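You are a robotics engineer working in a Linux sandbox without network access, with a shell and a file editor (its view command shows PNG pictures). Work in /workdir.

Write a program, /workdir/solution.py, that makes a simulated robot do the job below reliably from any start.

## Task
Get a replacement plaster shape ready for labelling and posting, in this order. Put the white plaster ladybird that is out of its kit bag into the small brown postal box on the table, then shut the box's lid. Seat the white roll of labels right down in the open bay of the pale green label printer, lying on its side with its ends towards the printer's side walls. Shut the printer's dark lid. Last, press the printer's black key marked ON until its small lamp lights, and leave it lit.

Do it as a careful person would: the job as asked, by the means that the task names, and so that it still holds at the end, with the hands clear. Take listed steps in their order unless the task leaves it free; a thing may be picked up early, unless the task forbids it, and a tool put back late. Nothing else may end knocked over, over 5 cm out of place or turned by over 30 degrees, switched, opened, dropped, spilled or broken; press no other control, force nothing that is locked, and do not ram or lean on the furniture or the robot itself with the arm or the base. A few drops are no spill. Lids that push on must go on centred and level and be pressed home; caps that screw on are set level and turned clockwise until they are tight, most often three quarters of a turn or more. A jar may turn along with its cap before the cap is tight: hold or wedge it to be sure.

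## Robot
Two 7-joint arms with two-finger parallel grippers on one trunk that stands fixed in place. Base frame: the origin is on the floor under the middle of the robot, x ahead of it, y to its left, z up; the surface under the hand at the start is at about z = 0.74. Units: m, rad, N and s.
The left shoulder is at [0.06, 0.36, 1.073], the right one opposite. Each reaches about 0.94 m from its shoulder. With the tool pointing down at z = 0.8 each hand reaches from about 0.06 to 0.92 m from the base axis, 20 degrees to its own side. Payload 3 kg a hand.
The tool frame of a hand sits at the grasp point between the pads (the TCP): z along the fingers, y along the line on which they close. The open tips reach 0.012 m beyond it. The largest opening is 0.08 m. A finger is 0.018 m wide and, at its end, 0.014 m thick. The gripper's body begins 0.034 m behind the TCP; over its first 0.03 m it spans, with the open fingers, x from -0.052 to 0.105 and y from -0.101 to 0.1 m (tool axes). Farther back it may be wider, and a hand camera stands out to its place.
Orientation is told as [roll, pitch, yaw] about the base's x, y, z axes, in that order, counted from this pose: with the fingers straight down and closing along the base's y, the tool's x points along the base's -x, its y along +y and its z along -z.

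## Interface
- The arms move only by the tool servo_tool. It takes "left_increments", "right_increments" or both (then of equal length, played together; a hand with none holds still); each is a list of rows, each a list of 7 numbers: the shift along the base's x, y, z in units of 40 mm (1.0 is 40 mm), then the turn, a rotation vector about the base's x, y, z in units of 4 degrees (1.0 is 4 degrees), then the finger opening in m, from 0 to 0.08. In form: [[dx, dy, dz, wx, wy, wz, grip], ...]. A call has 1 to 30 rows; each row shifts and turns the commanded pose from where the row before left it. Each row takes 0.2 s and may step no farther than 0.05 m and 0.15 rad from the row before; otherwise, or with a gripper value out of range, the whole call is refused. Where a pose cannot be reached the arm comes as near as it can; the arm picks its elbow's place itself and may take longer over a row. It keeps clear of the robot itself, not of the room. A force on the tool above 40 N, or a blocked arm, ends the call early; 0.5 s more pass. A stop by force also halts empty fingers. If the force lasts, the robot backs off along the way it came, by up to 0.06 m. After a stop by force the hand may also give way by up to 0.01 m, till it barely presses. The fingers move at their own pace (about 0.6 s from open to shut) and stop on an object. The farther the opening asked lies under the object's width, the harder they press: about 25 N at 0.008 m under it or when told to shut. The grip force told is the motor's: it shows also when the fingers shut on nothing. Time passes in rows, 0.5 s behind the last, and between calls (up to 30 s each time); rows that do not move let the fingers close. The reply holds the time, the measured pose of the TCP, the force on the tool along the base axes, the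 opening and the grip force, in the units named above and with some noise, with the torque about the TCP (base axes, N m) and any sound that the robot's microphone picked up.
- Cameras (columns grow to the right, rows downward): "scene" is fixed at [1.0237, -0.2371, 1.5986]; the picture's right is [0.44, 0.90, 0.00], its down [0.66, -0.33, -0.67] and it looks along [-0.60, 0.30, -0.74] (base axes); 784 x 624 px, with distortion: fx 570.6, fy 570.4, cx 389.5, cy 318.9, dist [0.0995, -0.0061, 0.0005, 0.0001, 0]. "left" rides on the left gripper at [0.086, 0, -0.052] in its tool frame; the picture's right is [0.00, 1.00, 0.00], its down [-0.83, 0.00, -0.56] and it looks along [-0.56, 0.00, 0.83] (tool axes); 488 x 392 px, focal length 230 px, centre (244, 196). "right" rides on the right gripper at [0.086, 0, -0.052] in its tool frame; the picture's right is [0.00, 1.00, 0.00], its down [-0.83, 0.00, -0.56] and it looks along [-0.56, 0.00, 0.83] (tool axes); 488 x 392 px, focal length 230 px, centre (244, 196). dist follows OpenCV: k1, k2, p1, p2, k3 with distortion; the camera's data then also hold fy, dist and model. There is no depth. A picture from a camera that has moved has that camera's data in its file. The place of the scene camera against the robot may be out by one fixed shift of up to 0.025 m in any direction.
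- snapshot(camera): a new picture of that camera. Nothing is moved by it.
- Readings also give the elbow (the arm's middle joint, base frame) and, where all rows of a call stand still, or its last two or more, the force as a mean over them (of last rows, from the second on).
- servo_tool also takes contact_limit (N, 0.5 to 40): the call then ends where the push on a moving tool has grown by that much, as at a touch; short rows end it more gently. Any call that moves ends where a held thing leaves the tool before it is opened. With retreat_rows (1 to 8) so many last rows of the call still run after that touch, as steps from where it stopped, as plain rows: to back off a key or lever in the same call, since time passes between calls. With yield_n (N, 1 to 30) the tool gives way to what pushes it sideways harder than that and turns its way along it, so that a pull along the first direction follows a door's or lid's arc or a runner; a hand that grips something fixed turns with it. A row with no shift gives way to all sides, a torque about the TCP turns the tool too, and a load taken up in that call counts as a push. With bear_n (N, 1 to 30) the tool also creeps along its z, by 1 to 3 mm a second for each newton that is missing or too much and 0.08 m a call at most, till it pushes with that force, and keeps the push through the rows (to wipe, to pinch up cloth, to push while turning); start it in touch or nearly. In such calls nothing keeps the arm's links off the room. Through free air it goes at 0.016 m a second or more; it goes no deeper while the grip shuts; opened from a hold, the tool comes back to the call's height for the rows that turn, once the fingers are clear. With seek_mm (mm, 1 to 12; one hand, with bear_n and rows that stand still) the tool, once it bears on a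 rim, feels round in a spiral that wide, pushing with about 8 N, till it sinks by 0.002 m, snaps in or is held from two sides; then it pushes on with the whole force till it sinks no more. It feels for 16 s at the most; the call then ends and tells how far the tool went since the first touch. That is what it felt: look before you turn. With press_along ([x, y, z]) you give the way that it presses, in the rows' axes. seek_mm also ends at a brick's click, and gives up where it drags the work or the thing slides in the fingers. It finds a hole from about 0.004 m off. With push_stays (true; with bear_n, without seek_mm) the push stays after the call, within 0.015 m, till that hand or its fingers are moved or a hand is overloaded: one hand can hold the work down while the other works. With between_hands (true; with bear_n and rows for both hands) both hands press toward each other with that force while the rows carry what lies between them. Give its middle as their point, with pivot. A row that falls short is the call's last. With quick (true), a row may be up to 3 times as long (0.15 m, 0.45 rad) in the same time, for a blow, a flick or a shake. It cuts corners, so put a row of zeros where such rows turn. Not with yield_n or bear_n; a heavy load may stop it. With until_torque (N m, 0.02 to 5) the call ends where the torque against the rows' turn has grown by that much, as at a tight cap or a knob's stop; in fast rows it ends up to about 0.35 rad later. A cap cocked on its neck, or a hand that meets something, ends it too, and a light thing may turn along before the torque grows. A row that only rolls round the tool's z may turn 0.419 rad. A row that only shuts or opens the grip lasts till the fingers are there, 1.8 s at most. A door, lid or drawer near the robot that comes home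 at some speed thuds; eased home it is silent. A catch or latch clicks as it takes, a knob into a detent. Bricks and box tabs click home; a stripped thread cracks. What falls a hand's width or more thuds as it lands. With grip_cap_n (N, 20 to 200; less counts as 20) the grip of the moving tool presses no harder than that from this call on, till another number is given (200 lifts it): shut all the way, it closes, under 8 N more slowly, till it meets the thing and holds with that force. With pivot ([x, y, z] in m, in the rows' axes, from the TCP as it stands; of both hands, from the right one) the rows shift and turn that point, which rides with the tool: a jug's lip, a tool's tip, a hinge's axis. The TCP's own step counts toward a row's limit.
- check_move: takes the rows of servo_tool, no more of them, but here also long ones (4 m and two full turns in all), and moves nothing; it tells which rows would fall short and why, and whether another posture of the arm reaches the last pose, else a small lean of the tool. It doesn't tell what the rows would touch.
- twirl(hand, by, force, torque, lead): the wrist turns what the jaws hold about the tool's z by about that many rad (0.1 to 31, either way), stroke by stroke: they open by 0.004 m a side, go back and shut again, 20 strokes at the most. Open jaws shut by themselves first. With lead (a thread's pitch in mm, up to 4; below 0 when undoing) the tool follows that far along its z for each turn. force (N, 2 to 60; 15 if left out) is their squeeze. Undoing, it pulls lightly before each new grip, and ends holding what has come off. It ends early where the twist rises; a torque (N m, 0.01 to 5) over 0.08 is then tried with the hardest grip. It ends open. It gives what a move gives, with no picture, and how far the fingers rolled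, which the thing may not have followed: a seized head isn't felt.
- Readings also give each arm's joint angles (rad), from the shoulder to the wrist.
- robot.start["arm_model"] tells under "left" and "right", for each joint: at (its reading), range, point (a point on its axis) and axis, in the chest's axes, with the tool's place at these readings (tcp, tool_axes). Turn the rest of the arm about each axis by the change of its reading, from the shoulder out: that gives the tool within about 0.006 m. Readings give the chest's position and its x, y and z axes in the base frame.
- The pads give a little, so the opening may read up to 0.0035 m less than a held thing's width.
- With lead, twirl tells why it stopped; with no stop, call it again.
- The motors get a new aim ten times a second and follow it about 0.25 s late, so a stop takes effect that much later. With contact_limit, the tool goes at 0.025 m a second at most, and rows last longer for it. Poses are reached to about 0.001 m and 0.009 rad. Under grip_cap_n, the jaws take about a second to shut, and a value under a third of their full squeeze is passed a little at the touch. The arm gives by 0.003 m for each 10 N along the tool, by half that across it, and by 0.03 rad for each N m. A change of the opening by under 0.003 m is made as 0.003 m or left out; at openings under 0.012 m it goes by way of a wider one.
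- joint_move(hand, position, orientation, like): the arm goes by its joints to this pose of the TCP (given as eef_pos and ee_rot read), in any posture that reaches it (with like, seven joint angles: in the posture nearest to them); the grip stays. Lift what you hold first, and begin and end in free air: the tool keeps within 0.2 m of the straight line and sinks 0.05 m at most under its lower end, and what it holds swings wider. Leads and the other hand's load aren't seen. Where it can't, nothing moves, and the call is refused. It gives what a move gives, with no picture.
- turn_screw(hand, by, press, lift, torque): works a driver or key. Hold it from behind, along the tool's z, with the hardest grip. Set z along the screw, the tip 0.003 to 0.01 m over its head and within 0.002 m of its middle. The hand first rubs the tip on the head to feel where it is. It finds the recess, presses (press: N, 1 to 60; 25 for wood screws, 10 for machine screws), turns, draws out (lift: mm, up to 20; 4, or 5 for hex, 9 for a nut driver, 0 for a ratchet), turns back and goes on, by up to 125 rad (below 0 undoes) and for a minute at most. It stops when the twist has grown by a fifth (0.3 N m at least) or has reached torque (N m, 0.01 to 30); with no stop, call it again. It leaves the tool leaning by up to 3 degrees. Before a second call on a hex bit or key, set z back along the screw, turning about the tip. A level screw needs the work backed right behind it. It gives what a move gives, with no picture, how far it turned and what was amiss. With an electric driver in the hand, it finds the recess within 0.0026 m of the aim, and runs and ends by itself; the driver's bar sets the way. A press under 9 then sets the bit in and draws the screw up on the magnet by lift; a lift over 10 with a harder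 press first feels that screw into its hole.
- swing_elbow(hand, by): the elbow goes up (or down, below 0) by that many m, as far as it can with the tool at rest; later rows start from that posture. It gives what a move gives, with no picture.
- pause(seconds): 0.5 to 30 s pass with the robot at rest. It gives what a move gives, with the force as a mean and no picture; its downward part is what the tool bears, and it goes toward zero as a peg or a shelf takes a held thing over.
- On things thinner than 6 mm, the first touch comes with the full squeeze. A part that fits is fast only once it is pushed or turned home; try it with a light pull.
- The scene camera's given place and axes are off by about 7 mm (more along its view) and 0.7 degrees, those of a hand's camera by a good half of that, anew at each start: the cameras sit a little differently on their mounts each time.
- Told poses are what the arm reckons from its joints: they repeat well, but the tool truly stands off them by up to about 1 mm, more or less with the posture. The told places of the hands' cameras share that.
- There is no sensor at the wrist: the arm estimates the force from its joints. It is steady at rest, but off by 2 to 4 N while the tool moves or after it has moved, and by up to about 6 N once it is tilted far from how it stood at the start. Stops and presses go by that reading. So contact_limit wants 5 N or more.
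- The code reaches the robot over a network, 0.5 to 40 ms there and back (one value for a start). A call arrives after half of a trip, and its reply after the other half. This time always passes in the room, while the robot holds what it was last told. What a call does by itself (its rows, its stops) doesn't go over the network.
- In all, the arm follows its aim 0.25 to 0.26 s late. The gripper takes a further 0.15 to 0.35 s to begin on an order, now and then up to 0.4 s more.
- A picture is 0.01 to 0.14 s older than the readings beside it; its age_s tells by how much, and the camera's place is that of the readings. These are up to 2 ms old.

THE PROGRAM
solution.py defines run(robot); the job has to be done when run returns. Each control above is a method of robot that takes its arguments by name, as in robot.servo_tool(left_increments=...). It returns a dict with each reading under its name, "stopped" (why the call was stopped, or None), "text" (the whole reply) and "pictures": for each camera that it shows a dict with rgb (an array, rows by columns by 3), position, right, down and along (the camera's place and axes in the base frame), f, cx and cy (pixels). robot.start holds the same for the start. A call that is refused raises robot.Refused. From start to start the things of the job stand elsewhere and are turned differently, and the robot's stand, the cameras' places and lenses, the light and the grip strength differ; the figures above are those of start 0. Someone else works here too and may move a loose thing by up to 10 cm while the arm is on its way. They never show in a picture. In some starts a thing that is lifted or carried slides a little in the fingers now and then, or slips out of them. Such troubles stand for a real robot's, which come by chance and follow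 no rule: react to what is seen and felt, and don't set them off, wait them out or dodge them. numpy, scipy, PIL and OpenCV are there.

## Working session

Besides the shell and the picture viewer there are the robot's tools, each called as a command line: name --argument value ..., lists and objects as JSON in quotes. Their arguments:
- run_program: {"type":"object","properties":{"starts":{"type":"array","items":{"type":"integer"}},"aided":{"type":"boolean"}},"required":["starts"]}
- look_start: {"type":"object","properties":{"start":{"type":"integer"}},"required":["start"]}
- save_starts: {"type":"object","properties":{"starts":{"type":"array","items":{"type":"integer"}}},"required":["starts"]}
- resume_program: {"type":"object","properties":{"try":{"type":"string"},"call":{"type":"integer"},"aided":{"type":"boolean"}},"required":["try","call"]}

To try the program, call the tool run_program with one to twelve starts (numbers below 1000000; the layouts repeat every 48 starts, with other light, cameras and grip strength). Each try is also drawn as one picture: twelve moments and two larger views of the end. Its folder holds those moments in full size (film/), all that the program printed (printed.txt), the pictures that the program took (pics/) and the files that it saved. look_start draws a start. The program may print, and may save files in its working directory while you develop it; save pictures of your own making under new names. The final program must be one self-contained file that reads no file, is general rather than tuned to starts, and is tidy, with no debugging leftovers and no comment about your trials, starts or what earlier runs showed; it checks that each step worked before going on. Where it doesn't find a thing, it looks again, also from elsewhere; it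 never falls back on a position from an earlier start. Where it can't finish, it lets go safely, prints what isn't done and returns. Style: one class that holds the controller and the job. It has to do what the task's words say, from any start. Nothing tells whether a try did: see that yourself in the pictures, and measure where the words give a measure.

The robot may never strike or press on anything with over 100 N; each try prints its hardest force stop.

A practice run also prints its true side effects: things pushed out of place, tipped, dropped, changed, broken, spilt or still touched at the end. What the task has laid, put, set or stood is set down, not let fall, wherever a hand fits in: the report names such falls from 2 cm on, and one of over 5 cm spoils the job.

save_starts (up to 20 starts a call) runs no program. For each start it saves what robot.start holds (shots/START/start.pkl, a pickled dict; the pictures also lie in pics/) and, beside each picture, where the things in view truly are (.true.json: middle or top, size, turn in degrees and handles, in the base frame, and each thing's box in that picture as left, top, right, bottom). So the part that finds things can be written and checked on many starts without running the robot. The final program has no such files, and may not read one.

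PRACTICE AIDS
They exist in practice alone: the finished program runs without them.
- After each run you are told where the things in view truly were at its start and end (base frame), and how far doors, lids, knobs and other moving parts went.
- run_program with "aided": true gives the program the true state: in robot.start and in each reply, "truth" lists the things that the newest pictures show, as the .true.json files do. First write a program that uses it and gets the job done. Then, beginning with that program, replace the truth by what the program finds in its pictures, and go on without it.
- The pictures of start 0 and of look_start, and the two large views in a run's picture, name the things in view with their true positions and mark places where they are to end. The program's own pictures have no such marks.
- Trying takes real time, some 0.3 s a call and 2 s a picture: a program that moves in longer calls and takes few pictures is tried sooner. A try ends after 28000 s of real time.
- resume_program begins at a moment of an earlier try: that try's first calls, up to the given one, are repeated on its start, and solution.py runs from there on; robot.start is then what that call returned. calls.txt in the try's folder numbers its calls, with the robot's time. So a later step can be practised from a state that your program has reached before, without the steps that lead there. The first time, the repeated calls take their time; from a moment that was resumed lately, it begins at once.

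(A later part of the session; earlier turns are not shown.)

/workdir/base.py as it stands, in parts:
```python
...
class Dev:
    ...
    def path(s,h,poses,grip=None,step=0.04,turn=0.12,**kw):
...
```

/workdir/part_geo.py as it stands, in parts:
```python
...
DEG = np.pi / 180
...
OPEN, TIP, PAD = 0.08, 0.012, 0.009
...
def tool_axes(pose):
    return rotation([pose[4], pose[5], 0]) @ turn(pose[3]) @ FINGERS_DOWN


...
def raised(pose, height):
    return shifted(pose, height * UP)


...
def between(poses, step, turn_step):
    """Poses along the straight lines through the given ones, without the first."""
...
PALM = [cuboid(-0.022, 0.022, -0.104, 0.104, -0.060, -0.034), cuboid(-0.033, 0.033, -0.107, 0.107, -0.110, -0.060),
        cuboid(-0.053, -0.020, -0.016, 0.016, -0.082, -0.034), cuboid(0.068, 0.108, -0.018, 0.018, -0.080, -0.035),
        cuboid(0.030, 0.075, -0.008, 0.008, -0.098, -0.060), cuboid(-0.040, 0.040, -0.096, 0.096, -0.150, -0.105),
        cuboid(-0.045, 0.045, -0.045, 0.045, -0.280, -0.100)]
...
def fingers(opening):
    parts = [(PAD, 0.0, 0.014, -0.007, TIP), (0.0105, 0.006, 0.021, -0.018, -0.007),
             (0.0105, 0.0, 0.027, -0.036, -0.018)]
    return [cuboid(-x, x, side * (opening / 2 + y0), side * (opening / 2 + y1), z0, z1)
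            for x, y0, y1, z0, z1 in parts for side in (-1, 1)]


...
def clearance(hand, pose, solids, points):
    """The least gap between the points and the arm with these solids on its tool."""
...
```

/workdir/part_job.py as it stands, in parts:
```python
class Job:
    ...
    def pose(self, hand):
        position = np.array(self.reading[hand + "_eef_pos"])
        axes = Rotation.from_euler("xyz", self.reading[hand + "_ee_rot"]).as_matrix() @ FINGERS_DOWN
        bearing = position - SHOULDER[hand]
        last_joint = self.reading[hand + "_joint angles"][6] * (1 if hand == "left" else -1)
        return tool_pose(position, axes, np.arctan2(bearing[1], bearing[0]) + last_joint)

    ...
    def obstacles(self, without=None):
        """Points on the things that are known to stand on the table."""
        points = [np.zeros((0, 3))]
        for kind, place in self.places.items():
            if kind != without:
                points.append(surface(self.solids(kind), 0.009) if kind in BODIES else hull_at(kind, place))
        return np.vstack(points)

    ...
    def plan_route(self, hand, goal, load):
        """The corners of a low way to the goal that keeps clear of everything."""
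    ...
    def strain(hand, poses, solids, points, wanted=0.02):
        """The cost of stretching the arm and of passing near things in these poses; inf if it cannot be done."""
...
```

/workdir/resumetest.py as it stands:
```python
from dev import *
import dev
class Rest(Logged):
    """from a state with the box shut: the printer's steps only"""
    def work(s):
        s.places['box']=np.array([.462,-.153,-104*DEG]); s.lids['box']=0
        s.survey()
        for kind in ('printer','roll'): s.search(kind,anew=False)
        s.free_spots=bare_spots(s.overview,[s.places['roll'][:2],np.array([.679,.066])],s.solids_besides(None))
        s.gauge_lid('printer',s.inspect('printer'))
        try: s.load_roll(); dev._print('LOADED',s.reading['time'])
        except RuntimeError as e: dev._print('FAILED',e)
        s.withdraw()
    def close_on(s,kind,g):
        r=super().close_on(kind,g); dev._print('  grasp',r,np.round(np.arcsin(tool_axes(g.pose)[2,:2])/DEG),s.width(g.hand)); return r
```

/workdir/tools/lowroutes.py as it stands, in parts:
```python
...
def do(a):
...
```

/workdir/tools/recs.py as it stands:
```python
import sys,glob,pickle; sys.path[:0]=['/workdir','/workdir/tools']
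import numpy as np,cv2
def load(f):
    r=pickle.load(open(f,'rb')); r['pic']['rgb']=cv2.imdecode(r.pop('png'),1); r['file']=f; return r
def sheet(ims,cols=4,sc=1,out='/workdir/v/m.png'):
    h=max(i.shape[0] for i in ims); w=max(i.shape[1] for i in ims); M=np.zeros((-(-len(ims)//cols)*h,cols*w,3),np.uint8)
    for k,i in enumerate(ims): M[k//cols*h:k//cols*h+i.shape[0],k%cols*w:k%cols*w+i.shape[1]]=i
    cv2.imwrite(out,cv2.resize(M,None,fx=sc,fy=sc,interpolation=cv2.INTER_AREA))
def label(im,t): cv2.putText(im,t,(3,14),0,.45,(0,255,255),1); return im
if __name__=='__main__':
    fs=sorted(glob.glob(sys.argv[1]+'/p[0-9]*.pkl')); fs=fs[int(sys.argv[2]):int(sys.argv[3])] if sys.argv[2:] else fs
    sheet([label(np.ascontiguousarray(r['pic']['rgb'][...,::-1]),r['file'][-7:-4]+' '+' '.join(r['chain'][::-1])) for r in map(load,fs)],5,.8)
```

View /workdir/v/low_roll.png

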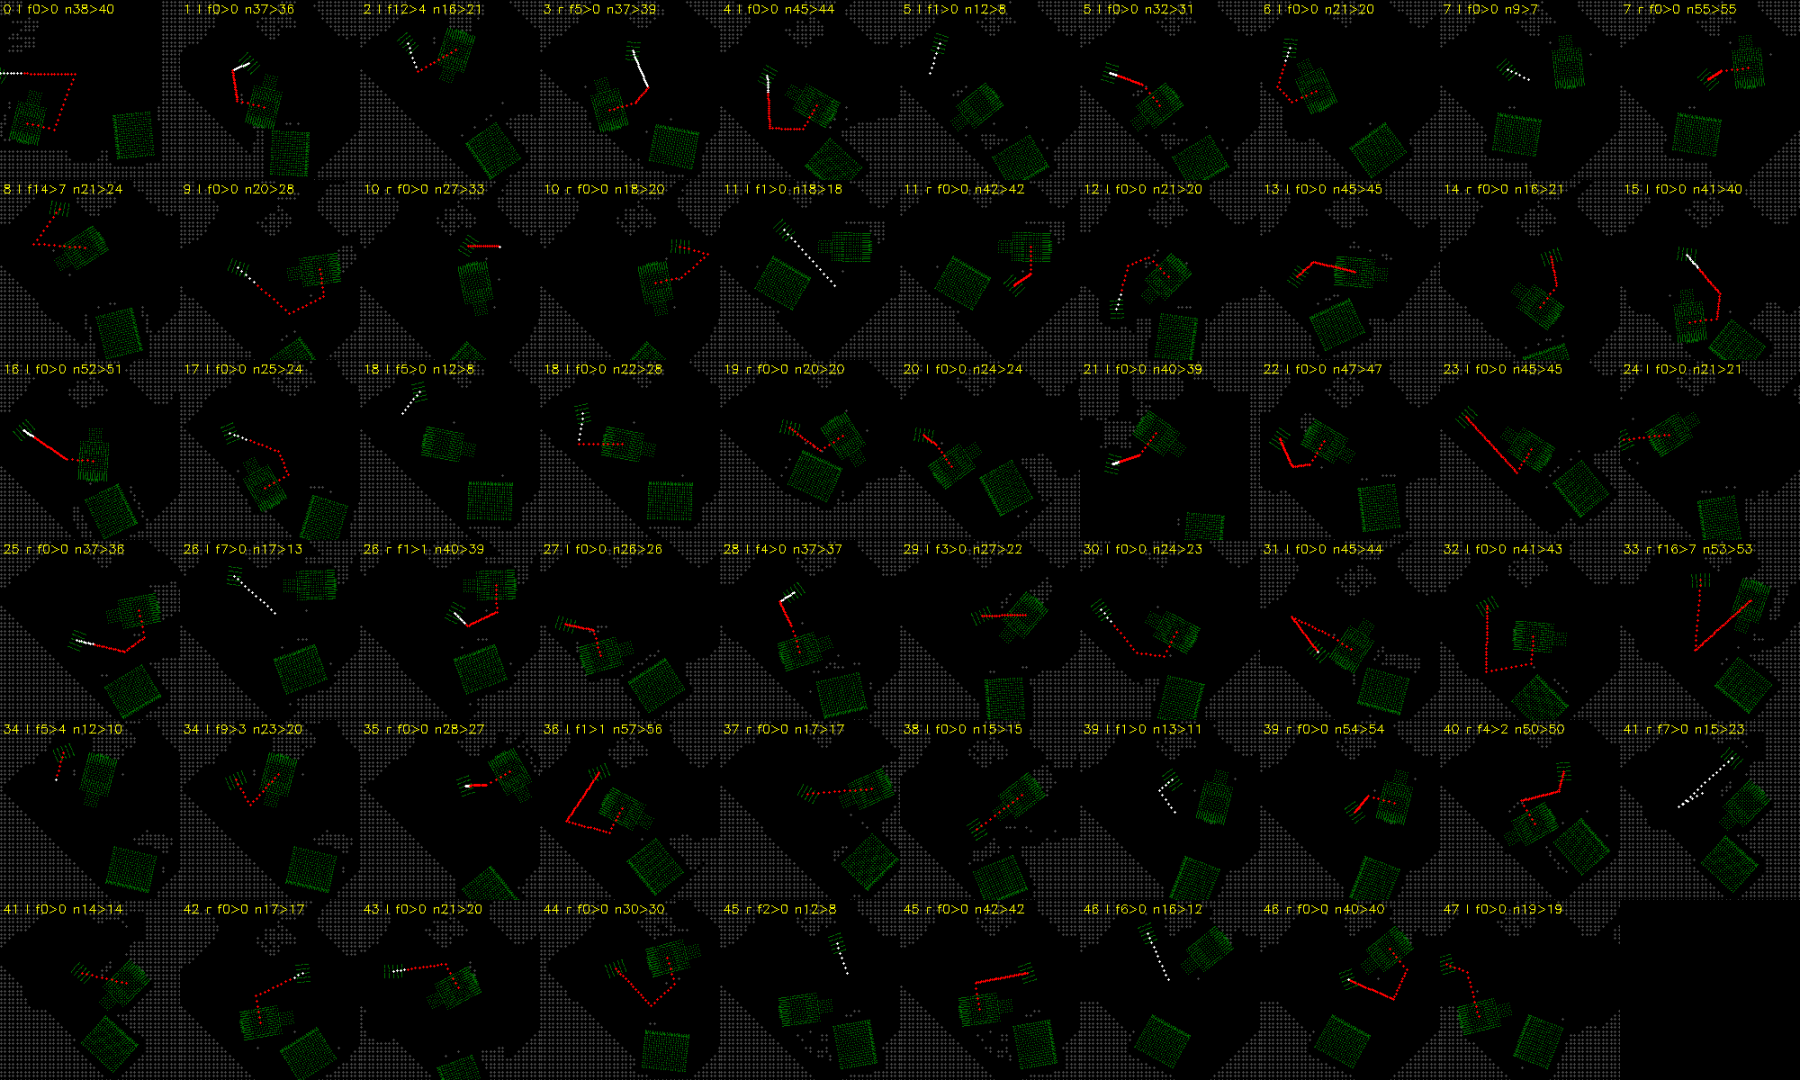

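```bash
cd /workdir && export OMP_NUM_THREADS=1 OPENBLAS_NUM_THREADS=1 && cat > /tmp/diag.py <<'E'
import sys; sys.path[:0]=['/workdir','/workdir/tools']
import lowroutes; from lowroutes import *
def carry(j,g,goal,s,kind):
    st=raised(g.pose,.02); S=PALM+fingers(OPEN)+[g.solid]; cl=j.clutter[np.linalg.norm(j.clutter[:,:2]-st[:2],axis=1)>.08]; ob=j.obstacles('roll')
    r=j.plan_route(g.hand,goal,g); nxt=[p for p in r if np.linalg.norm(p[:2]-st[:2])>.01][0]; low=between([st,raised(nxt,st[2]-nxt[2])],.015,.15)
    print(s,'nod %.0f'%(np.arcsin(tool_axes(st)[2,0])/DEG),'lifts',[round((p[2]-g.pose[2])*1e3) for p in r],'\n  things',[round(1e3*clearance(g.hand,q,S,ob)) for q in [st,*low][:12]],'\n  clutter',[round(1e3*clearance(g.hand,q,S,cl)) for q in [st,*low][:12]],'strain %.1f'%j.strain(g.hand,low[-1:],S,np.vstack([cl,ob])))
lowroutes.carry=carry
for s in (8,33,34,40): do((s,'roll'))
E
python3 /tmp/diag.py
```

```text
8 nod -32 lifts [110, 110, 110, 95] 
  things [14, 16, 14, 14, 14, 13, 13, 13, 18, 26, 32, 40] 
  clutter [31, 21, 15, 23, 34, 44, 49, 41, 33, 26, 27, 33] strain 0.0
33 nod 40 lifts [110, 110, 110, 97] 
  things [26, 22, 17, 17, 16, 16, 19, 31, 48, 61, 66, 67] 
  clutter [28, 40, 49, 61, 75, 80, 82, 81, 77, 65, 56, 49] strain 0.0
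34 nod 36 lifts [50, 50, 15] 
  things [25, 30, 31, 35, 38, 38, 38, 38, 38] 
  clutter [29, 25, 18, 19, 26, 16, 6, 7, 15] strain 0.4
34 nod 0 lifts [95, 95, 95, 93] 
  things [36, 31, 22, 14, 10, 7, 16, 22, 18] 
  clutter [73, 85, 95, 91, 88, 85, 82, 80, 77] strain 0.1
40 nod -8 lifts [170, 170, 170, 170, 91] 
  things [52, 33, 18, 3, 0, 0, 0] 
  clutter [74, 83, 92, 89, 76, 72, 71] strain inf
```

```bash
cd /workdir && cp job.py solution.py && cp job.py cand_v4.py && mkdir -p v4 && cp part_*.py v4/ && python3 -m pyflakes solution.py 2>&1 | head; awk 'length>120' solution.py | wc -l; sed -i 's/s.free_spots=bare_spots/s.free_spots,s.clutter=table_map/' resumetest.py
```

```text
python3.13: No module named pyflakes
0
```

run_program --starts '[338,339,341,344,347,354,362,369,370,377,381,382]'

```text
start 338: the program ran to its end; ended at 200 s after 98 calls; force stops 0; side effects: none; picture: runs/032_start338/film.png
truly, at the start (base frame, m): plaster ladybird middle [0.652, -0.05, 0.746], turned 172.0 degrees; postal box top [0.458, -0.16, 0.743], turned -145.0 degrees; postal box lid middle [0.525, -0.254, 0.845], turned to 130.0 degrees (shut 0.0, open 130.0); label roll middle [0.856, 0.156, 0.764], turned -138.0 degrees; printer lid middle [0.884, -0.038, 0.848], turned to 110.0 degrees (shut 0.0, open 110.0); printer power key middle [0.791, 0.024, 0.81], slid to -0.0 (shut 0.0, open 0.002); printer print key middle [0.773, -0.033, 0.81], slid to -0.0 (shut 0.0, open 0.002); postal box middle [0.458, -0.16, 0.762], turned -145.0 degrees; pink paint lid middle [0.83, 0.372, 0.756], turned to -0.0 degrees (shut 0.0, open 150.0); label printer middle [0.795, -0.009, 0.775], turned -108.0 degrees; blue paint lid middle [0.937, 0.26, 0.774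], turned to -0.0 degrees (shut 0.0, open 150.0); peach paint lid middle [0.907, 0.296, 0.756], turned to -0.0 degrees (shut 0.0, open 150.0); plaster heart ring middle [0.866, 0.355, 0.747], turned -134.0 degrees; red and pink paint strip middle [0.844, 0.383, 0.748], turned -142.0 degrees; ring painting kit middle [0.87, 0.362, 0.749], turned -137.0 degrees; red paint lid middle [0.858, 0.395, 0.756], turned to -0.0 degrees (shut 0.0, open 150.0)
truly, at the end (base frame, m): postal box top [0.456, -0.157, 0.743], turned -145.0 degrees; postal box lid middle [0.451, -0.15, 0.785], turned to -0.0 degrees (shut 0.0, open 130.0); label roll middle [0.833, -0.024, 0.776], turned -109.0 degrees; printer lid middle [0.833, -0.024, 0.813], turned to -0.0 degrees (shut 0.0, open 110.0); printer power key middle [0.791, 0.022, 0.81], slid to -0.0 (shut 0.0, open 0.002)
truly, parts that move: postal box lid turns from 0 (shut) to 130 (open) degrees: 130 at the start, -0 to 130 on the way, -0 at the end; printer lid turns from 0 (shut) to 110 (open) degrees: 110 at the start, -0 to 110 on the way, -0 at the end; printer power key slides from 0 (shut) to 2 (open) mm: -0 at the start, -0 to 1.1 on the way, -0 at the end; printer print key slides from 0 (shut) to 2 (open) mm: -0 at the start, -0 to -0 on the way, -0 at the end; pink paint lid turns from 0 (shut) to 150 (open) degrees: -0 at the start, -0 to -0 on the way, -0 at the end; blue paint lid turns from 0 (shut) to 150 (open) degrees: -0 at the start, -0 to -0 on the way, -0 at the end; peach paint lid turns from 0 (shut) to 150 (open) degrees: -0 at the start, -0 to -0 on the way, -0 at the end; red paint lid turns from 0 (shut) to 150 (open) degrees: -0 at the start, -0 to -0 on the way, -0 at the end
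Done: find the things
Done: put the ladybird into the box
Done: shut the box
Done: seat the roll in the printer
Done: shut the printer
Done: switch the printer on

start 339: the program ran to its end; ended at 210 s after 92 calls; force stops 0; side effects: none; picture: runs/032_start339/film.png
truly, at the start (base frame, m): plaster ladybird middle [0.795, 0.202, 0.746], turned -102.0 degrees; postal box top [0.473, -0.163, 0.743], turned 80.0 degrees; postal box lid middle [0.36, -0.142, 0.845], turned to 130.0 degrees (shut 0.0, open 130.0); label roll middle [0.827, -0.011, 0.764], turned 175.0 degrees; label roll bay top [0.605, 0.075, 0.752], turned 106.0 degrees; printer lid middle [0.554, 0.06, 0.848], turned to 110.0 degrees (shut 0.0, open 110.0); printer power key middle [0.666, 0.061, 0.81], slid to -0.0 (shut 0.0, open 0.002); printer print key middle [0.649, 0.118, 0.81], slid to -0.0 (shut 0.0, open 0.002); label printer middle [0.644, 0.086, 0.775], turned 106.0 degrees; postal box middle [0.473, -0.163, 0.762], turned 80.0 degrees; red and pink paint strip middle [0.844, 0.383, 0.748], turned -142.0 degrees; plaster heart ring middle [0.866, 0.355, 0.747], turned -134.0 degrees; ring painting kit middle [0.87, 0.362, 0.749], turned -137.0 degrees; ornate plaster heart middle [0.899, 0.357, 0.747], turned -134.0 degrees; red and peach paint strip middle [0.921, 0.306, 0.748], turned -142.0 degrees; crimson and blue paint strip middle [0.951, 0.271, 0.766], turned -138.0 degrees
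truly, at the end (base frame, m): postal box top [0.474, -0.163, 0.743], turned 80.0 degrees; postal box lid middle [0.482, -0.165, 0.785], turned to -0.0 degrees (shut 0.0, open 130.0); label roll middle [0.609, 0.076, 0.776], turned 106.0 degrees; printer lid middle [0.604, 0.075, 0.813], turned to -0.0 degrees (shut 0.0, open 110.0); printer power key middle [0.666, 0.061, 0.81], slid to -0.0 (shut 0.0, open 0.002)
truly, parts that move: postal box lid turns from 0 (shut) to 130 (open) degrees: 130 at the start, -0 to 130 on the way, -0 at the end; printer lid turns from 0 (shut) to 110 (open) degrees: 110 at the start, -0 to 110 on the way, -0 at the end; printer power key slides from 0 (shut) to 2 (open) mm: -0 at the start, -0 to 1.2 on the way, -0 at the end; printer print key slides from 0 (shut) to 2 (open) mm: -0 at the start, -0 to -0 on the way, -0 at the end; self-seal flap turns from 0 (shut) to 165 (open) degrees: 0 at the start, 0 to 0 on the way, 0 at the end; pink paint lid turns from 0 (shut) to 150 (open) degrees: -0 at the start, -0 to -0 on the way, -0 at the end; peach paint lid turns from 0 (shut) to 150 (open) degrees: -0 at the start, -0 to -0 on the way, -0 at the end; blue paint lid turns from 0 (shut) to 150 (open) degrees: -0 at the start, -0 to -0 on the way, -0 at the end
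Done: find the things
Done: put the ladybird into the box
Done: shut the box
Done: seat the roll in the printer
Done: shut the printer
Done: switch the printer on

start 341: the program ran to its end; ended at 201 s after 108 calls; force stops 0; side effects: none; picture: runs/032_start341/film.png
truly, at the start (base frame, m): plaster ladybird middle [0.757, 0.123, 0.746], turned -171.0 degrees; postal box top [0.417, -0.113, 0.743], turned -59.0 degrees; postal box lid middle [0.516, -0.054, 0.845], turned to 130.0 degrees (shut 0.0, open 130.0); label roll middle [0.855, 0.186, 0.764], turned -17.0 degrees; printer lid middle [0.66, -0.006, 0.848], turned to 110.0 degrees (shut 0.0, open 110.0); printer power key middle [0.616, 0.097, 0.81], slid to -0.0 (shut 0.0, open 0.002); postal box middle [0.417, -0.113, 0.762], turned -59.0 degrees; printer print key middle [0.569, 0.059, 0.81], slid to -0.0 (shut 0.0, open 0.002); label printer middle [0.601, 0.067, 0.775], turned -141.0 degrees
truly, at the end (base frame, m): postal box top [0.416, -0.114, 0.743], turned -59.0 degrees; postal box lid middle [0.409, -0.118, 0.785], turned to -0.0 degrees (shut 0.0, open 130.0); printer lid middle [0.628, 0.035, 0.813], turned to -0.0 degrees (shut 0.0, open 110.0); printer power key middle [0.616, 0.097, 0.81], slid to -0.0 (shut 0.0, open 0.002)
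truly, parts that move: postal box lid turns from 0 (shut) to 130 (open) degrees: 130 at the start, -0 to 130 on the way, -0 at the end; printer lid turns from 0 (shut) to 110 (open) degrees: 110 at the start, -0 to 110 on the way, -0 at the end; printer power key slides from 0 (shut) to 2 (open) mm: -0 at the start, -0 to 1.3 on the way, -0 at the end; printer print key slides from 0 (shut) to 2 (open) mm: -0 at the start, -0 to -0 on the way, -0 at the end; blue paint lid turns from 0 (shut) to 150 (open) degrees: -0 at the start, -0 to -0 on the way, -0 at the end; peach paint lid turns from 0 (shut) to 150 (open) degrees: -0 at the start, -0 to -0 on the way, -0 at the end; crimson paint lid turns from 0 (shut) to 150 (open) degrees: -0 at the start, -0 to -0 on the way, -0 at the end; self-seal flap turns from 0 (shut) to 165 (open) degrees: 0 at the start, 0 to 0 on the way, 0 at the end
Done: find the things
Done: put the ladybird into the box
Done: shut the box
Done: seat the roll in the printer
Done: shut the printer
Done: switch the printer on

start 344: the program ran to its end; ended at 200 s after 95 calls; force stops 0; side effects: none; picture: runs/032_start344/film.png
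truly, at the start (base frame, m): plaster ladybird middle [0.872, 0.177, 0.746], turned 145.0 degrees; postal box top [0.448, -0.108, 0.743], turned 14.0 degrees; postal box lid middle [0.421, 0.004, 0.845], turned to 130.0 degrees (shut 0.0, open 130.0); label roll middle [0.91, 0.112, 0.764], turned 79.0 degrees; label roll bay top [0.767, 0.016, 0.752], turned -147.0 degrees; printer lid middle [0.796, -0.029, 0.848], turned to 110.0 degrees (shut 0.0, open 110.0); printer power key middle [0.763, 0.078, 0.81], slid to -0.0 (shut 0.0, open 0.002); printer print key middle [0.712, 0.046, 0.81], slid to -0.0 (shut 0.0, open 0.002); label printer middle [0.745, 0.051, 0.775], turned -147.0 degrees; blue paint lid middle [0.902, 0.295, 0.774], turned to -0.0 degrees (shut 0.0, open 150.0); peach paint lid middle [0.872, 0.331, 0.756], turned to -0.0 degrees (shut 0.0, open 150.0); postal box middle [0.448, -0.108, 0.762], turned 14.0 degrees; plaster heart ring middle [0.83, 0.391, 0.747], turned -134.0 degrees; red and pink paint strip middle [0.809, 0.418, 0.748], turned -142.0 degrees; ring painting kit middle [0.834, 0.397, 0.749], turned -137.0 degrees; self-seal flap middle [0.869, 0.357, 0.749], turned to 0.0 degrees (shut 0.0, open 165.0)
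truly, at the end (base frame, m): postal box top [0.448, -0.11, 0.743], turned 13.0 degrees; postal box lid middle [0.45, -0.118, 0.785], turned to -0.0 degrees (shut 0.0, open 130.0); printer lid middle [0.767, 0.015, 0.813], turned to -0.0 degrees (shut 0.0, open 110.0); printer power key middle [0.763, 0.078, 0.81], slid to -0.0 (shut 0.0, open 0.002)
truly, parts that move: postal box lid turns from 0 (shut) to 130 (open) degrees: 130 at the start, -0 to 130 on the way, -0 at the end; printer lid turns from 0 (shut) to 110 (open) degrees: 110 at the start, -0 to 110 on the way, -0 at the end; printer power key slides from 0 (shut) to 2 (open) mm: -0 at the start, -0 to 1.1 on the way, -0 at the end; printer print key slides from 0 (shut) to 2 (open) mm: -0 at the start, -0 to -0 on the way, -0 at the end; blue paint lid turns from 0 (shut) to 150 (open) degrees: -0 at the start, -0 to -0 on the way, -0 at the end; peach paint lid turns from 0 (shut) to 150 (open) degrees: -0 at the start, -0 to -0 on the way, -0 at the end; self-seal flap turns from 0 (shut) to 165 (open) degrees: 0 at the start, 0 to 0 on the way, 0 at the end; ink pad lid turns from 0 (shut) to 165 (open) degrees: -0 at the start, -0 to -0 on the way, -0 at the end
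Done: find the things
Done: put the ladybird into the box
Done: shut the box
Done: seat the roll in the printer
Done: shut the printer
Done: switch the printer on

start 347: the program ran to its end; ended at 227 s after 109 calls; force stops 0; side effects: none; picture: runs/032_start347/film.png
truly, at the start (base frame, m): plaster ladybird middle [0.881, 0.185, 0.746], turned 2.0 degrees; postal box top [0.634, 0.101, 0.743], turned 60.0 degrees; postal box lid middle [0.534, 0.158, 0.845], turned to 130.0 degrees (shut 0.0, open 130.0); label roll middle [0.831, 0.095, 0.764], turned 44.0 degrees; label roll bay top [0.768, -0.156, 0.752], turned 179.0 degrees; printer lid middle [0.767, -0.208, 0.848], turned to 110.0 degrees (shut 0.0, open 110.0); printer power key middle [0.799, -0.101, 0.81], slid to -0.0 (shut 0.0, open 0.002); postal box middle [0.634, 0.101, 0.762], turned 60.0 degrees; printer print key middle [0.739, -0.1, 0.81], slid to -0.0 (shut 0.0, open 0.002); pink paint lid middle [0.83, 0.443, 0.756], turned to -0.0 degrees (shut 0.0, open 150.0); label printer middle [0.769, -0.114, 0.775], turned 179.0 degrees; red and pink paint strip middle [0.845, 0.454, 0.748], turned -142.0 degrees; plaster heart ring middle [0.866, 0.426, 0.747], turned -134.0 degrees; ring painting kit middle [0.87, 0.432, 0.749], turned -137.0 degrees; red paint lid middle [0.859, 0.465, 0.756], turned to -0.0 degrees (shut 0.0, open 150.0); peach paint lid middle [0.907, 0.366, 0.756], turned to -0.0 degrees (shut 0.0, open 150.0)
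truly, at the end (base frame, m): postal box top [0.632, 0.101, 0.743], turned 60.0 degrees; postal box lid middle [0.639, 0.097, 0.785], turned to -0.0 degrees (shut 0.0, open 130.0); label roll middle [0.769, -0.147, 0.776], turned 180.0 degrees; printer lid middle [0.768, -0.156, 0.813], turned to -0.0 degrees (shut 0.0, open 110.0); printer power key middle [0.799, -0.101, 0.81], slid to -0.0 (shut 0.0, open 0.002)
truly, parts that move: postal box lid turns from 0 (shut) to 130 (open) degrees: 130 at the start, -0 to 130 on the way, -0 at the end; printer lid turns from 0 (shut) to 110 (open) degrees: 110 at the start, -0 to 110 on the way, -0 at the end; printer power key slides from 0 (shut) to 2 (open) mm: -0 at the start, -0 to 1.2 on the way, -0 at the end; printer print key slides from 0 (shut) to 2 (open) mm: -0 at the start, -0 to -0 on the way, -0 at the end; pink paint lid turns from 0 (shut) to 150 (open) degrees: -0 at the start, -0 to -0 on the way, -0 at the end; red paint lid turns from 0 (shut) to 150 (open) degrees: -0 at the start, -0 to -0 on the way, -0 at the end; peach paint lid turns from 0 (shut) to 150 (open) degrees: -0 at the start, -0 to -0 on the way, -0 at the end; blue paint lid turns from 0 (shut) to 150 (open) degrees: -0 at the start, -0 to -0 on the way, -0 at the end
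Done: find the things
Done: put the ladybird into the box
Done: shut the box
Done: seat the roll in the printer
Done: shut the printer
Done: switch the printer on

start 354: the program ran to its end; ended at 211 s after 105 calls; force stops 0; side effects: none; picture: runs/032_start354/film.png
truly, at the start (base frame, m): plaster ladybird middle [0.747, 0.228, 0.746], turned 102.0 degrees; postal box top [0.494, -0.148, 0.743], turned 88.0 degrees; postal box lid middle [0.378, -0.144, 0.845], turned to 130.0 degrees (shut 0.0, open 130.0); label roll middle [0.898, 0.113, 0.764], turned 12.0 degrees; label roll bay top [0.705, 0.03, 0.752], turned -11.0 degrees; printer lid middle [0.715, 0.081, 0.848], turned to 110.0 degrees (shut 0.0, open 110.0); printer power key middle [0.666, -0.019, 0.81], slid to -0.0 (shut 0.0, open 0.002); postal box middle [0.494, -0.148, 0.762], turned 88.0 degrees; printer print key middle [0.725, -0.03, 0.81], slid to -0.0 (shut 0.0, open 0.002); pink paint lid middle [0.83, 0.372, 0.756], turned to -0.0 degrees (shut 0.0, open 150.0); label printer middle [0.698, -0.011, 0.775], turned -11.0 degrees; red and pink paint strip middle [0.845, 0.383, 0.748], turned -142.0 degrees; plaster heart ring middle [0.866, 0.355, 0.747], turned -134.0 degrees; red paint lid middle [0.859, 0.395, 0.756], turned to -0.0 degrees (shut 0.0, open 150.0); ring painting kit middle [0.87, 0.361, 0.749], turned -137.0 degrees; peach paint lid middle [0.907, 0.296, 0.756], turned to -0.0 degrees (shut 0.0, open 150.0)
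truly, at the end (base frame, m): postal box top [0.495, -0.149, 0.743], turned 88.0 degrees; postal box lid middle [0.503, -0.149, 0.785], turned to -0.0 degrees (shut 0.0, open 130.0); printer lid middle [0.706, 0.03, 0.813], turned to -0.0 degrees (shut 0.0, open 110.0); printer power key middle [0.666, -0.019, 0.81], slid to -0.0 (shut 0.0, open 0.002)
truly, parts that move: postal box lid turns from 0 (shut) to 130 (open) degrees: 130 at the start, -0 to 130 on the way, -0 at the end; printer lid turns from 0 (shut) to 110 (open) degrees: 110 at the start, -0 to 110 on the way, -0 at the end; printer power key slides from 0 (shut) to 2 (open) mm: -0 at the start, -0 to 1.4 on the way, -0 at the end; printer print key slides from 0 (shut) to 2 (open) mm: -0 at the start, -0 to -0 on the way, -0 at the end; pink paint lid turns from 0 (shut) to 150 (open) degrees: -0 at the start, -0 to -0 on the way, -0 at the end; red paint lid turns from 0 (shut) to 150 (open) degrees: -0 at the start, -0 to -0 on the way, -0 at the end; peach paint lid turns from 0 (shut) to 150 (open) degrees: -0 at the start, -0 to -0 on the way, -0 at the end; blue paint lid turns from 0 (shut) to 150 (open) degrees: -0 at the start, -0 to -0 on the way, -0 at the end
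Done: find the things
Done: put the ladybird into the box
Done: shut the box
Done: seat the roll in the printer
Done: shut the printer
Done: switch the printer on

start 362: the program ran to its end; ended at 229 s after 114 calls; force stops 0; side effects: none; picture: runs/032_start362/film.png
truly, at the start (base frame, m): plaster ladybird middle [0.694, 0.169, 0.746], turned 25.0 degrees; postal box top [0.537, -0.113, 0.743], turned 110.0 degrees; postal box lid middle [0.429, -0.153, 0.845], turned to 130.0 degrees (shut 0.0, open 130.0); label roll middle [0.883, 0.132, 0.764], turned -8.0 degrees; label roll bay top [0.85, -0.174, 0.752], turned -178.0 degrees; printer lid middle [0.852, -0.227, 0.848], turned to 110.0 degrees (shut 0.0, open 110.0); printer power key middle [0.878, -0.118, 0.81], slid to -0.0 (shut 0.0, open 0.002); postal box middle [0.537, -0.113, 0.762], turned 110.0 degrees; printer print key middle [0.818, -0.12, 0.81], slid to -0.0 (shut 0.0, open 0.002)
truly, at the end (base frame, m): postal box top [0.54, -0.113, 0.743], turned 110.0 degrees; postal box lid middle [0.548, -0.11, 0.785], turned to -0.0 degrees (shut 0.0, open 130.0); label roll middle [0.853, -0.174, 0.776], turned -178.0 degrees; printer lid middle [0.851, -0.174, 0.813], turned to -0.0 degrees (shut 0.0, open 110.0); printer power key middle [0.879, -0.118, 0.81], slid to -0.0 (shut 0.0, open 0.002)
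truly, parts that move: postal box lid turns from 0 (shut) to 130 (open) degrees: 130 at the start, -0 to 130 on the way, -0 at the end; printer lid turns from 0 (shut) to 110 (open) degrees: 110 at the start, -0 to 110 on the way, -0 at the end; printer power key slides from 0 (shut) to 2 (open) mm: -0 at the start, -0 to 1.3 on the way, -0 at the end; printer print key slides from 0 (shut) to 2 (open) mm: -0 at the start, -0 to -0 on the way, -0 at the end; blue paint lid turns from 0 (shut) to 150 (open) degrees: -0 at the start, -0 to -0 on the way, -0 at the end; peach paint lid turns from 0 (shut) to 150 (open) degrees: -0 at the start, -0 to -0 on the way, -0 at the end; self-seal flap turns from 0 (shut) to 165 (open) degrees: 0 at the start, 0 to 0 on the way, 0 at the end; ink pad lid turns from 0 (shut) to 165 (open) degrees: -0 at the start, -0 to -0 on the way, -0 at the end
Done: find the things
Done: put the ladybird into the box
Done: shut the box
Done: seat the roll in the printer
Done: shut the printer
Done: switch the printer on

start 369: the program ran to its end; ended at 236 s after 111 calls; force stops 0; side effects: none; picture: runs/032_start369/film.png
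truly, at the start (base frame, m): plaster ladybird middle [0.63, 0.204, 0.746], turned 103.0 degrees; postal box top [0.479, -0.124, 0.743], turned -129.0 degrees; postal box lid middle [0.568, -0.197, 0.845], turned to 130.0 degrees (shut 0.0, open 130.0); label roll middle [0.867, 0.034, 0.764], turned 93.0 degrees; label roll bay top [0.795, -0.152, 0.752], turned -109.0 degrees; printer lid middle [0.845, -0.169, 0.848], turned to 110.0 degrees (shut 0.0, open 110.0); printer power key middle [0.753, -0.105, 0.81], slid to -0.0 (shut 0.0, open 0.002); printer print key middle [0.733, -0.162, 0.81], slid to -0.0 (shut 0.0, open 0.002); label printer middle [0.756, -0.138, 0.775], turned -109.0 degrees; postal box middle [0.479, -0.124, 0.762], turned -129.0 degrees; ink pad lid middle [0.797, -0.486, 0.755], turned to -0.0 degrees (shut 0.0, open 165.0); ink pad middle [0.799, -0.488, 0.747], turned -135.0 degrees; rubber stamp middle [0.891, -0.424, 0.779], turned -135.0 degrees
truly, at the end (base frame, m): postal box top [0.478, -0.123, 0.743], turned -129.0 degrees; postal box lid middle [0.472, -0.118, 0.785], turned to -0.0 degrees (shut 0.0, open 130.0); label roll middle [0.786, -0.149, 0.776], turned 70.0 degrees; printer lid middle [0.795, -0.152, 0.813], turned to -0.0 degrees (shut 0.0, open 110.0); printer power key middle [0.753, -0.105, 0.81], slid to -0.0 (shut 0.0, open 0.002)
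truly, parts that move: postal box lid turns from 0 (shut) to 130 (open) degrees: 130 at the start, -0 to 130 on the way, -0 at the end; printer lid turns from 0 (shut) to 110 (open) degrees: 110 at the start, -0 to 110 on the way, -0 at the end; printer power key slides from 0 (shut) to 2 (open) mm: -0 at the start, -0 to 1.2 on the way, -0 at the end; printer print key slides from 0 (shut) to 2 (open) mm: -0 at the start, -0 to -0 on the way, -0 at the end; ink pad lid turns from 0 (shut) to 165 (open) degrees: -0 at the start, -0 to -0 on the way, -0 at the end; kitchen scale tare button slides from 0 (shut) to 2 (open) mm: -0 at the start, -0 to -0 on the way, -0 at the end; blue paint lid turns from 0 (shut) to 150 (open) degrees: -0 at the start, -0 to -0 on the way, -0 at the end; self-seal flap turns from 0 (shut) to 165 (open) degrees: 0 at the start, 0 to 0 on the way, 0 at the end
Done: find the things
Done: put the ladybird into the box
Done: shut the box
The roll slipped out of the fingers.
Done: seat the roll in the printer
Done: shut the printer
Done: switch the printer on

start 370: the program ran to its end; ended at 264 s after 133 calls; force stops 0; side effects: none; picture: runs/032_start370/film.png
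truly, at the start (base frame, m): plaster ladybird middle [0.679, 0.066, 0.746], turned 110.0 degrees; postal box top [0.463, -0.153, 0.743], turned -103.0 degrees; postal box lid middle [0.575, -0.18, 0.845], turned to 130.0 degrees (shut 0.0, open 130.0); label roll middle [0.906, 0.072, 0.764], turned -67.0 degrees; printer lid middle [0.869, -0.046, 0.848], turned to 110.0 degrees (shut 0.0, open 110.0); printer power key middle [0.773, 0.011, 0.81], slid to -0.0 (shut 0.0, open 0.002); postal box middle [0.463, -0.153, 0.762], turned -103.0 degrees; printer print key middle [0.757, -0.047, 0.81], slid to -0.0 (shut 0.0, open 0.002); label printer middle [0.778, -0.022, 0.775], turned -105.0 degrees
truly, at the end (base frame, m): postal box top [0.461, -0.152, 0.743], turned -103.0 degrees; postal box lid middle [0.453, -0.15, 0.785], turned to -0.0 degrees (shut 0.0, open 130.0); label roll middle [0.808, -0.033, 0.776], turned -106.0 degrees; printer lid middle [0.816, -0.035, 0.813], turned to -0.0 degrees (shut 0.0, open 110.0); printer power key middle [0.772, 0.01, 0.81], slid to -0.0 (shut 0.0, open 0.002)
truly, parts that move: postal box lid turns from 0 (shut) to 130 (open) degrees: 130 at the start, -0 to 130 on the way, -0 at the end; printer lid turns from 0 (shut) to 110 (open) degrees: 110 at the start, -0 to 110 on the way, -0 at the end; printer power key slides from 0 (shut) to 2 (open) mm: -0 at the start, -0 to 1.2 on the way, -0 at the end; printer print key slides from 0 (shut) to 2 (open) mm: -0 at the start, -0 to -0 on the way, -0 at the end; blue paint lid turns from 0 (shut) to 150 (open) degrees: -0 at the start, -0 to -0 on the way, -0 at the end; peach paint lid turns from 0 (shut) to 150 (open) degrees: -0 at the start, -0 to -0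 on the way, -0 at the end; crimson paint lid turns from 0 (shut) to 150 (open) degrees: -0 at the start, -0 to -0 on the way, -0 at the end; card carton right flap turns from 0 (shut) to -90 (open) degrees: -90 at the start, -90 to -90 on the way, -90 at the end
Done: find the things
Done: put the ladybird into the box
Done: shut the box
The roll slipped out of the fingers.
Done: seat the roll in the printer
Done: shut the printer
Done: switch the printer on

start 377: the program ran to its end; ended at 249 s after 123 calls; force stops 0; side effects: none; picture: runs/032_start377/film.png
truly, at the start (base frame, m): plaster ladybird middle [0.676, 0.175, 0.746], turned 166.0 degrees; postal box top [0.482, -0.072, 0.743], turned 48.0 degrees; postal box lid middle [0.397, 0.006, 0.845], turned to 130.0 degrees (shut 0.0, open 130.0); label roll middle [0.873, -0.081, 0.764], turned 48.0 degrees; printer lid middle [0.747, -0.176, 0.848], turned to 110.0 degrees (shut 0.0, open 110.0); printer power key middle [0.692, -0.078, 0.81], slid to -0.0 (shut 0.0, open 0.002); printer print key middle [0.65, -0.121, 0.81], slid to -0.0 (shut 0.0, open 0.002); label printer middle [0.681, -0.109, 0.775], turned -135.0 degrees; ink pad lid middle [0.832, -0.521, 0.755], turned to -0.0 degrees (shut 0.0, open 165.0); ink pad middle [0.834, -0.523, 0.747], turned -135.0 degrees; red and pink paint strip middle [0.844, 0.383, 0.748], turned -142.0 degrees
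truly, at the end (base frame, m): postal box top [0.483, -0.073, 0.743], turned 48.0 degrees; postal box lid middle [0.489, -0.079, 0.785], turned to -0.0 degrees (shut 0.0, open 130.0); label roll middle [0.704, -0.131, 0.776], turned 45.0 degrees; printer lid middle [0.711, -0.139, 0.813], turned to -0.0 degrees (shut 0.0, open 110.0); printer power key middle [0.693, -0.078, 0.81], slid to -0.0 (shut 0.0, open 0.002)
truly, parts that move: postal box lid turns from 0 (shut) to 130 (open) degrees: 130 at the start, -0 to 130 on the way, -0 at the end; printer lid turns from 0 (shut) to 110 (open) degrees: 110 at the start, -0 to 110 on the way, -0 at the end; printer power key slides from 0 (shut) to 2 (open) mm: -0 at the start, -0 to 1.1 on the way, -0 at the end; printer print key slides from 0 (shut) to 2 (open) mm: -0 at the start, -0 to -0 on the way, -0 at the end; ink pad lid turns from 0 (shut) to 165 (open) degrees: -0 at the start, -0 to -0 on the way, -0 at the end; kitchen scale tare button slides from 0 (shut) to 2 (open) mm: -0 at the start, -0 to -0 on the way, -0 at the end; self-seal flap turns from 0 (shut) to 165 (open) degrees: 0 at the start, 0 to 0 on the way, 0 at the end; pink paint lid turns from 0 (shut) to 150 (open) degrees: -0 at the start, -0 to -0 on the way, -0 at the end
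Done: find the things
Done: put the ladybird into the box
Done: shut the box
Done: seat the roll in the printer
Done: shut the printer
Done: switch the printer on

start 381: the program ran to its end; ended at 227 s after 111 calls; force stops 0; side effects: none; picture: runs/032_start381/film.png
truly, at the start (base frame, m): plaster ladybird middle [0.819, 0.045, 0.746], turned -57.0 degrees; postal box top [0.481, -0.167, 0.743], turned 10.0 degrees; postal box lid middle [0.461, -0.053, 0.845], turned to 130.0 degrees (shut 0.0, open 130.0); label roll middle [0.856, -0.1, 0.764], turned -161.0 degrees; printer lid middle [0.602, 0.095, 0.848], turned to 110.0 degrees (shut 0.0, open 110.0); printer power key middle [0.587, -0.016, 0.81], slid to -0.0 (shut 0.0, open 0.002); postal box middle [0.481, -0.167, 0.762], turned 10.0 degrees; printer print key middle [0.647, -0.008, 0.81], slid to -0.0 (shut 0.0, open 0.002); label printer middle [0.615, 0.001, 0.775], turned 8.0 degrees; pink paint lid middle [0.794, 0.408, 0.756], turned to -0.0 degrees (shut 0.0, open 150.0); plaster heart ring middle [0.83, 0.391, 0.747], turned -134.0 degrees; red and pink paint strip middle [0.809, 0.418, 0.748], turned -142.0 degrees; peach paint lid middle [0.872, 0.331, 0.756], turned to -0.0 degrees (shut 0.0, open 150.0); ring painting kit middle [0.834, 0.397, 0.749], turned -137.0 degrees; blue paint lid middle [0.902, 0.295, 0.774], turned to -0.0 degrees (shut 0.0, open 150.0); red paint lid middle [0.823, 0.43, 0.756], turned to -0.0 degrees (shut 0.0, open 150.0)
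truly, at the end (base frame, m): postal box top [0.481, -0.168, 0.743], turned 9.0 degrees; postal box lid middle [0.483, -0.176, 0.785], turned to -0.0 degrees (shut 0.0, open 130.0); label roll middle [0.61, 0.046, 0.776], turned 8.0 degrees; label roll bay top [0.61, 0.043, 0.752], turned 8.0 degrees; printer lid middle [0.61, 0.043, 0.813], turned to -0.0 degrees (shut 0.0, open 110.0); printer power key middle [0.587, -0.016, 0.81], slid to -0.0 (shut 0.0, open 0.002)
truly, parts that move: postal box lid turns from 0 (shut) to 130 (open) degrees: 130 at the start, -0 to 130 on the way, -0 at the end; printer lid turns from 0 (shut) to 110 (open) degrees: 110 at the start, -0 to 110 on the way, -0 at the end; printer power key slides from 0 (shut) to 2 (open) mm: -0 at the start, -0 to 1.2 on the way, -0 at the end; printer print key slides from 0 (shut) to 2 (open) mm: -0 at the start, -0 to -0 on the way, -0 at the end; pink paint lid turns from 0 (shut) to 150 (open) degrees: -0 at the start, -0 to -0 on the way, -0 at the end; peach paint lid turns from 0 (shut) to 150 (open) degrees: -0 at the start, -0 to -0 on the way, -0 at the end; blue paint lid turns from 0 (shut) to 150 (open) degrees: -0 at the start, -0 to -0 on the way, -0 at the end; red paint lid turns from 0 (shut) to 150 (open) degrees: -0 at the start, -0 to -0 on the way, -0 at the end
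Done: find the things
Done: put the ladybird into the box
Done: shut the box
Done: seat the roll in the printer
Done: shut the printer
Done: switch the printer on

start 382: the program ran to its end; ended at 135 s after 62 calls; force stops 0; side effects: none; picture: runs/032_start382/film.png
truly, at the start (base frame, m): plaster ladybird middle [0.705, 0.311, 0.746], turned -75.0 degrees; postal box top [0.492, 0.028, 0.743], turned 61.0 degrees; postal box lid middle [0.391, 0.084, 0.845], turned to 130.0 degrees (shut 0.0, open 130.0); label roll middle [0.892, 0.084, 0.764], turned -158.0 degrees; label roll bay top [0.837, -0.15, 0.752], turned -141.0 degrees; printer lid middle [0.87, -0.191, 0.848], turned to 110.0 degrees (shut 0.0, open 110.0); printer power key middle [0.826, -0.088, 0.81], slid to -0.0 (shut 0.0, open 0.002); printer print key middle [0.779, -0.126, 0.81], slid to -0.0 (shut 0.0, open 0.002); label printer middle [0.811, -0.118, 0.775], turned -141.0 degrees; postal box middle [0.492, 0.028, 0.762], turned 61.0 degrees
truly, at the end (base frame, m): postal box lid middle [0.5, 0.024, 0.785], turned to -0.0 degrees (shut 0.0, open 130.0); label roll middle [0.948, 0.099, 0.764], turned -159.0 degrees; label roll bay top [0.837, -0.15, 0.752], turned -141.0 degrees; printer lid middle [0.87, -0.191, 0.848], turned to 110.0 degrees (shut 0.0, open 110.0); printer power key middle [0.826, -0.088, 0.81], slid to -0.0 (shut 0.0, open 0.002)
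truly, parts that move: postal box lid turns from 0 (shut) to 130 (open) degrees: 130 at the start, -0 to 130 on the way, -0 at the end; printer lid turns from 0 (shut) to 110 (open) degrees: 110 at the start, 110 to 110 on the way, 110 at the end; printer power key slides from 0 (shut) to 2 (open) mm: -0 at the start, -0 to -0 on the way, -0 at the end; printer print key slides from 0 (shut) to 2 (open) mm: -0 at the start, -0 to -0 on the way, -0 at the end; blue paint lid turns from 0 (shut) to 150 (open) degrees: -0 at the start, -0 to -0 on the way, -0 at the end; peach paint lid turns from 0 (shut) to 150 (open) degrees: -0 at the start, -0 to -0 on the way, -0 at the end; crimson paint lid turns from 0 (shut) to 150 (open) degrees: -0 at the start, -0 to -0 on the way, -0 at the end; kitchen scale tare button slides from 0 (shut) to 2 (open) mm: -0 at the start, -0 to -0 on the way, -0 at the end
Done: find the things
Done: put the ladybird into the box
Done: shut the box
Stopped: no hand can get at the roll where it lies. Not done: seat the roll in the printer; shut the printer; switch the printer on.
```

```bash
cd /workdir && cmp solution.py cand_v4.py && cmp solution.py job.py; export OMP_NUM_THREADS=1 OPENBLAS_NUM_THREADS=1; cat tools/verify.py; python3 tools/verify.py 032; ls runs/032_start382/pics | tail -20; cat runs/032_start382/printed.txt
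```

```text
"""For each unaided run: last close views of the open box, the shut box, the open printer and the printer at the end."""
import sys,glob,json,re; sys.path[:0]=['/workdir','/workdir/tools']
from recs import *; from data import things,places; from job import *
def crop(f,pt,half):
    j=json.load(open(f[:-4]+'.json')); A=np.column_stack([j['right'],j['down'],j['along']]); l=(pt-j['position'])@A
    if l[2]<.05 or np.linalg.norm(l)>.42: return None
    c=l[:2]/l[2]*j['f']+[j['cx'],j['cy']]
    if not(40<c[0]<448 and 30<c[1]<290): return None
    k=80/(half/l[2]*j['f']); return label(cv2.warpAffine(cv2.imread(f),np.array([[k,0,80-k*c[0]],[0,k,80-k*c[1]]]),(160,160)),f[-12:-4].strip('/s')[:4]),j['position'][2]
rows=[]
for d in sorted(glob.glob('runs/'+sys.argv[1]+'_*'),key=lambda d:int(d.split('start')[1])):
    s=int(d.split('start')[1]); P=places(things(s%48)); fs=[f for f in sorted(glob.glob(d+'/pics/*.png')) if not f.split('/')[-1].startswith('000')]
    box=[(f,c) for f in fs[9:] if (c:=crop(f,origin_of(P['box'])+.02*UP,.11)) and c[1]>.95]
    def white(c):
        m=cv2.GaussianBlur(c[0][35:125,35:125],(0,0),2).astype(float); r=m[...,0]/(m[...,2]+1)
        k=((r>np.median(r)+.25)&(m.sum(-1)>np.median(m.sum(-1))*1.25)).astype(np.uint8)
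        n,l,st,ce=cv2.connectedComponentsWithStats(k)
        return max([a for x,y,w,h,a in st[1:] if x>0 and y>0 and x+w<90 and y+h<90 and a>.6*w*h and .6<w/h<1.6]+[0])
    b=[c for f,c in box if 150<white(c)<1200][:1] or [box[-1][1]]
    pr=[c for f in fs if (c:=crop(f,on_table(P['printer'],[0,-.02,.06]),.085)) and c[1]>.97]
    rows+=[label(b[0][0],'          %d'%s),pr[-3][0],pr[-1][0]]
sheet(rows,12,1)
037_left.json
037_left.png
048_left.json
048_left.png
050_left.json
050_left.png
052_left.json
052_left.png
064_left.json
064_left.png
066_left.json
066_left.png
069_left.json
069_left.png
071_left.json
071_left.png
073_left.json
073_left.png
075_left.json
075_left.png
Done: find the things
Done: put the ladybird into the box
Done: shut the box
Stopped: no hand can get at the roll where it lies. Not done: seat the roll in the printer; shut the printer; switch the printer on.
```

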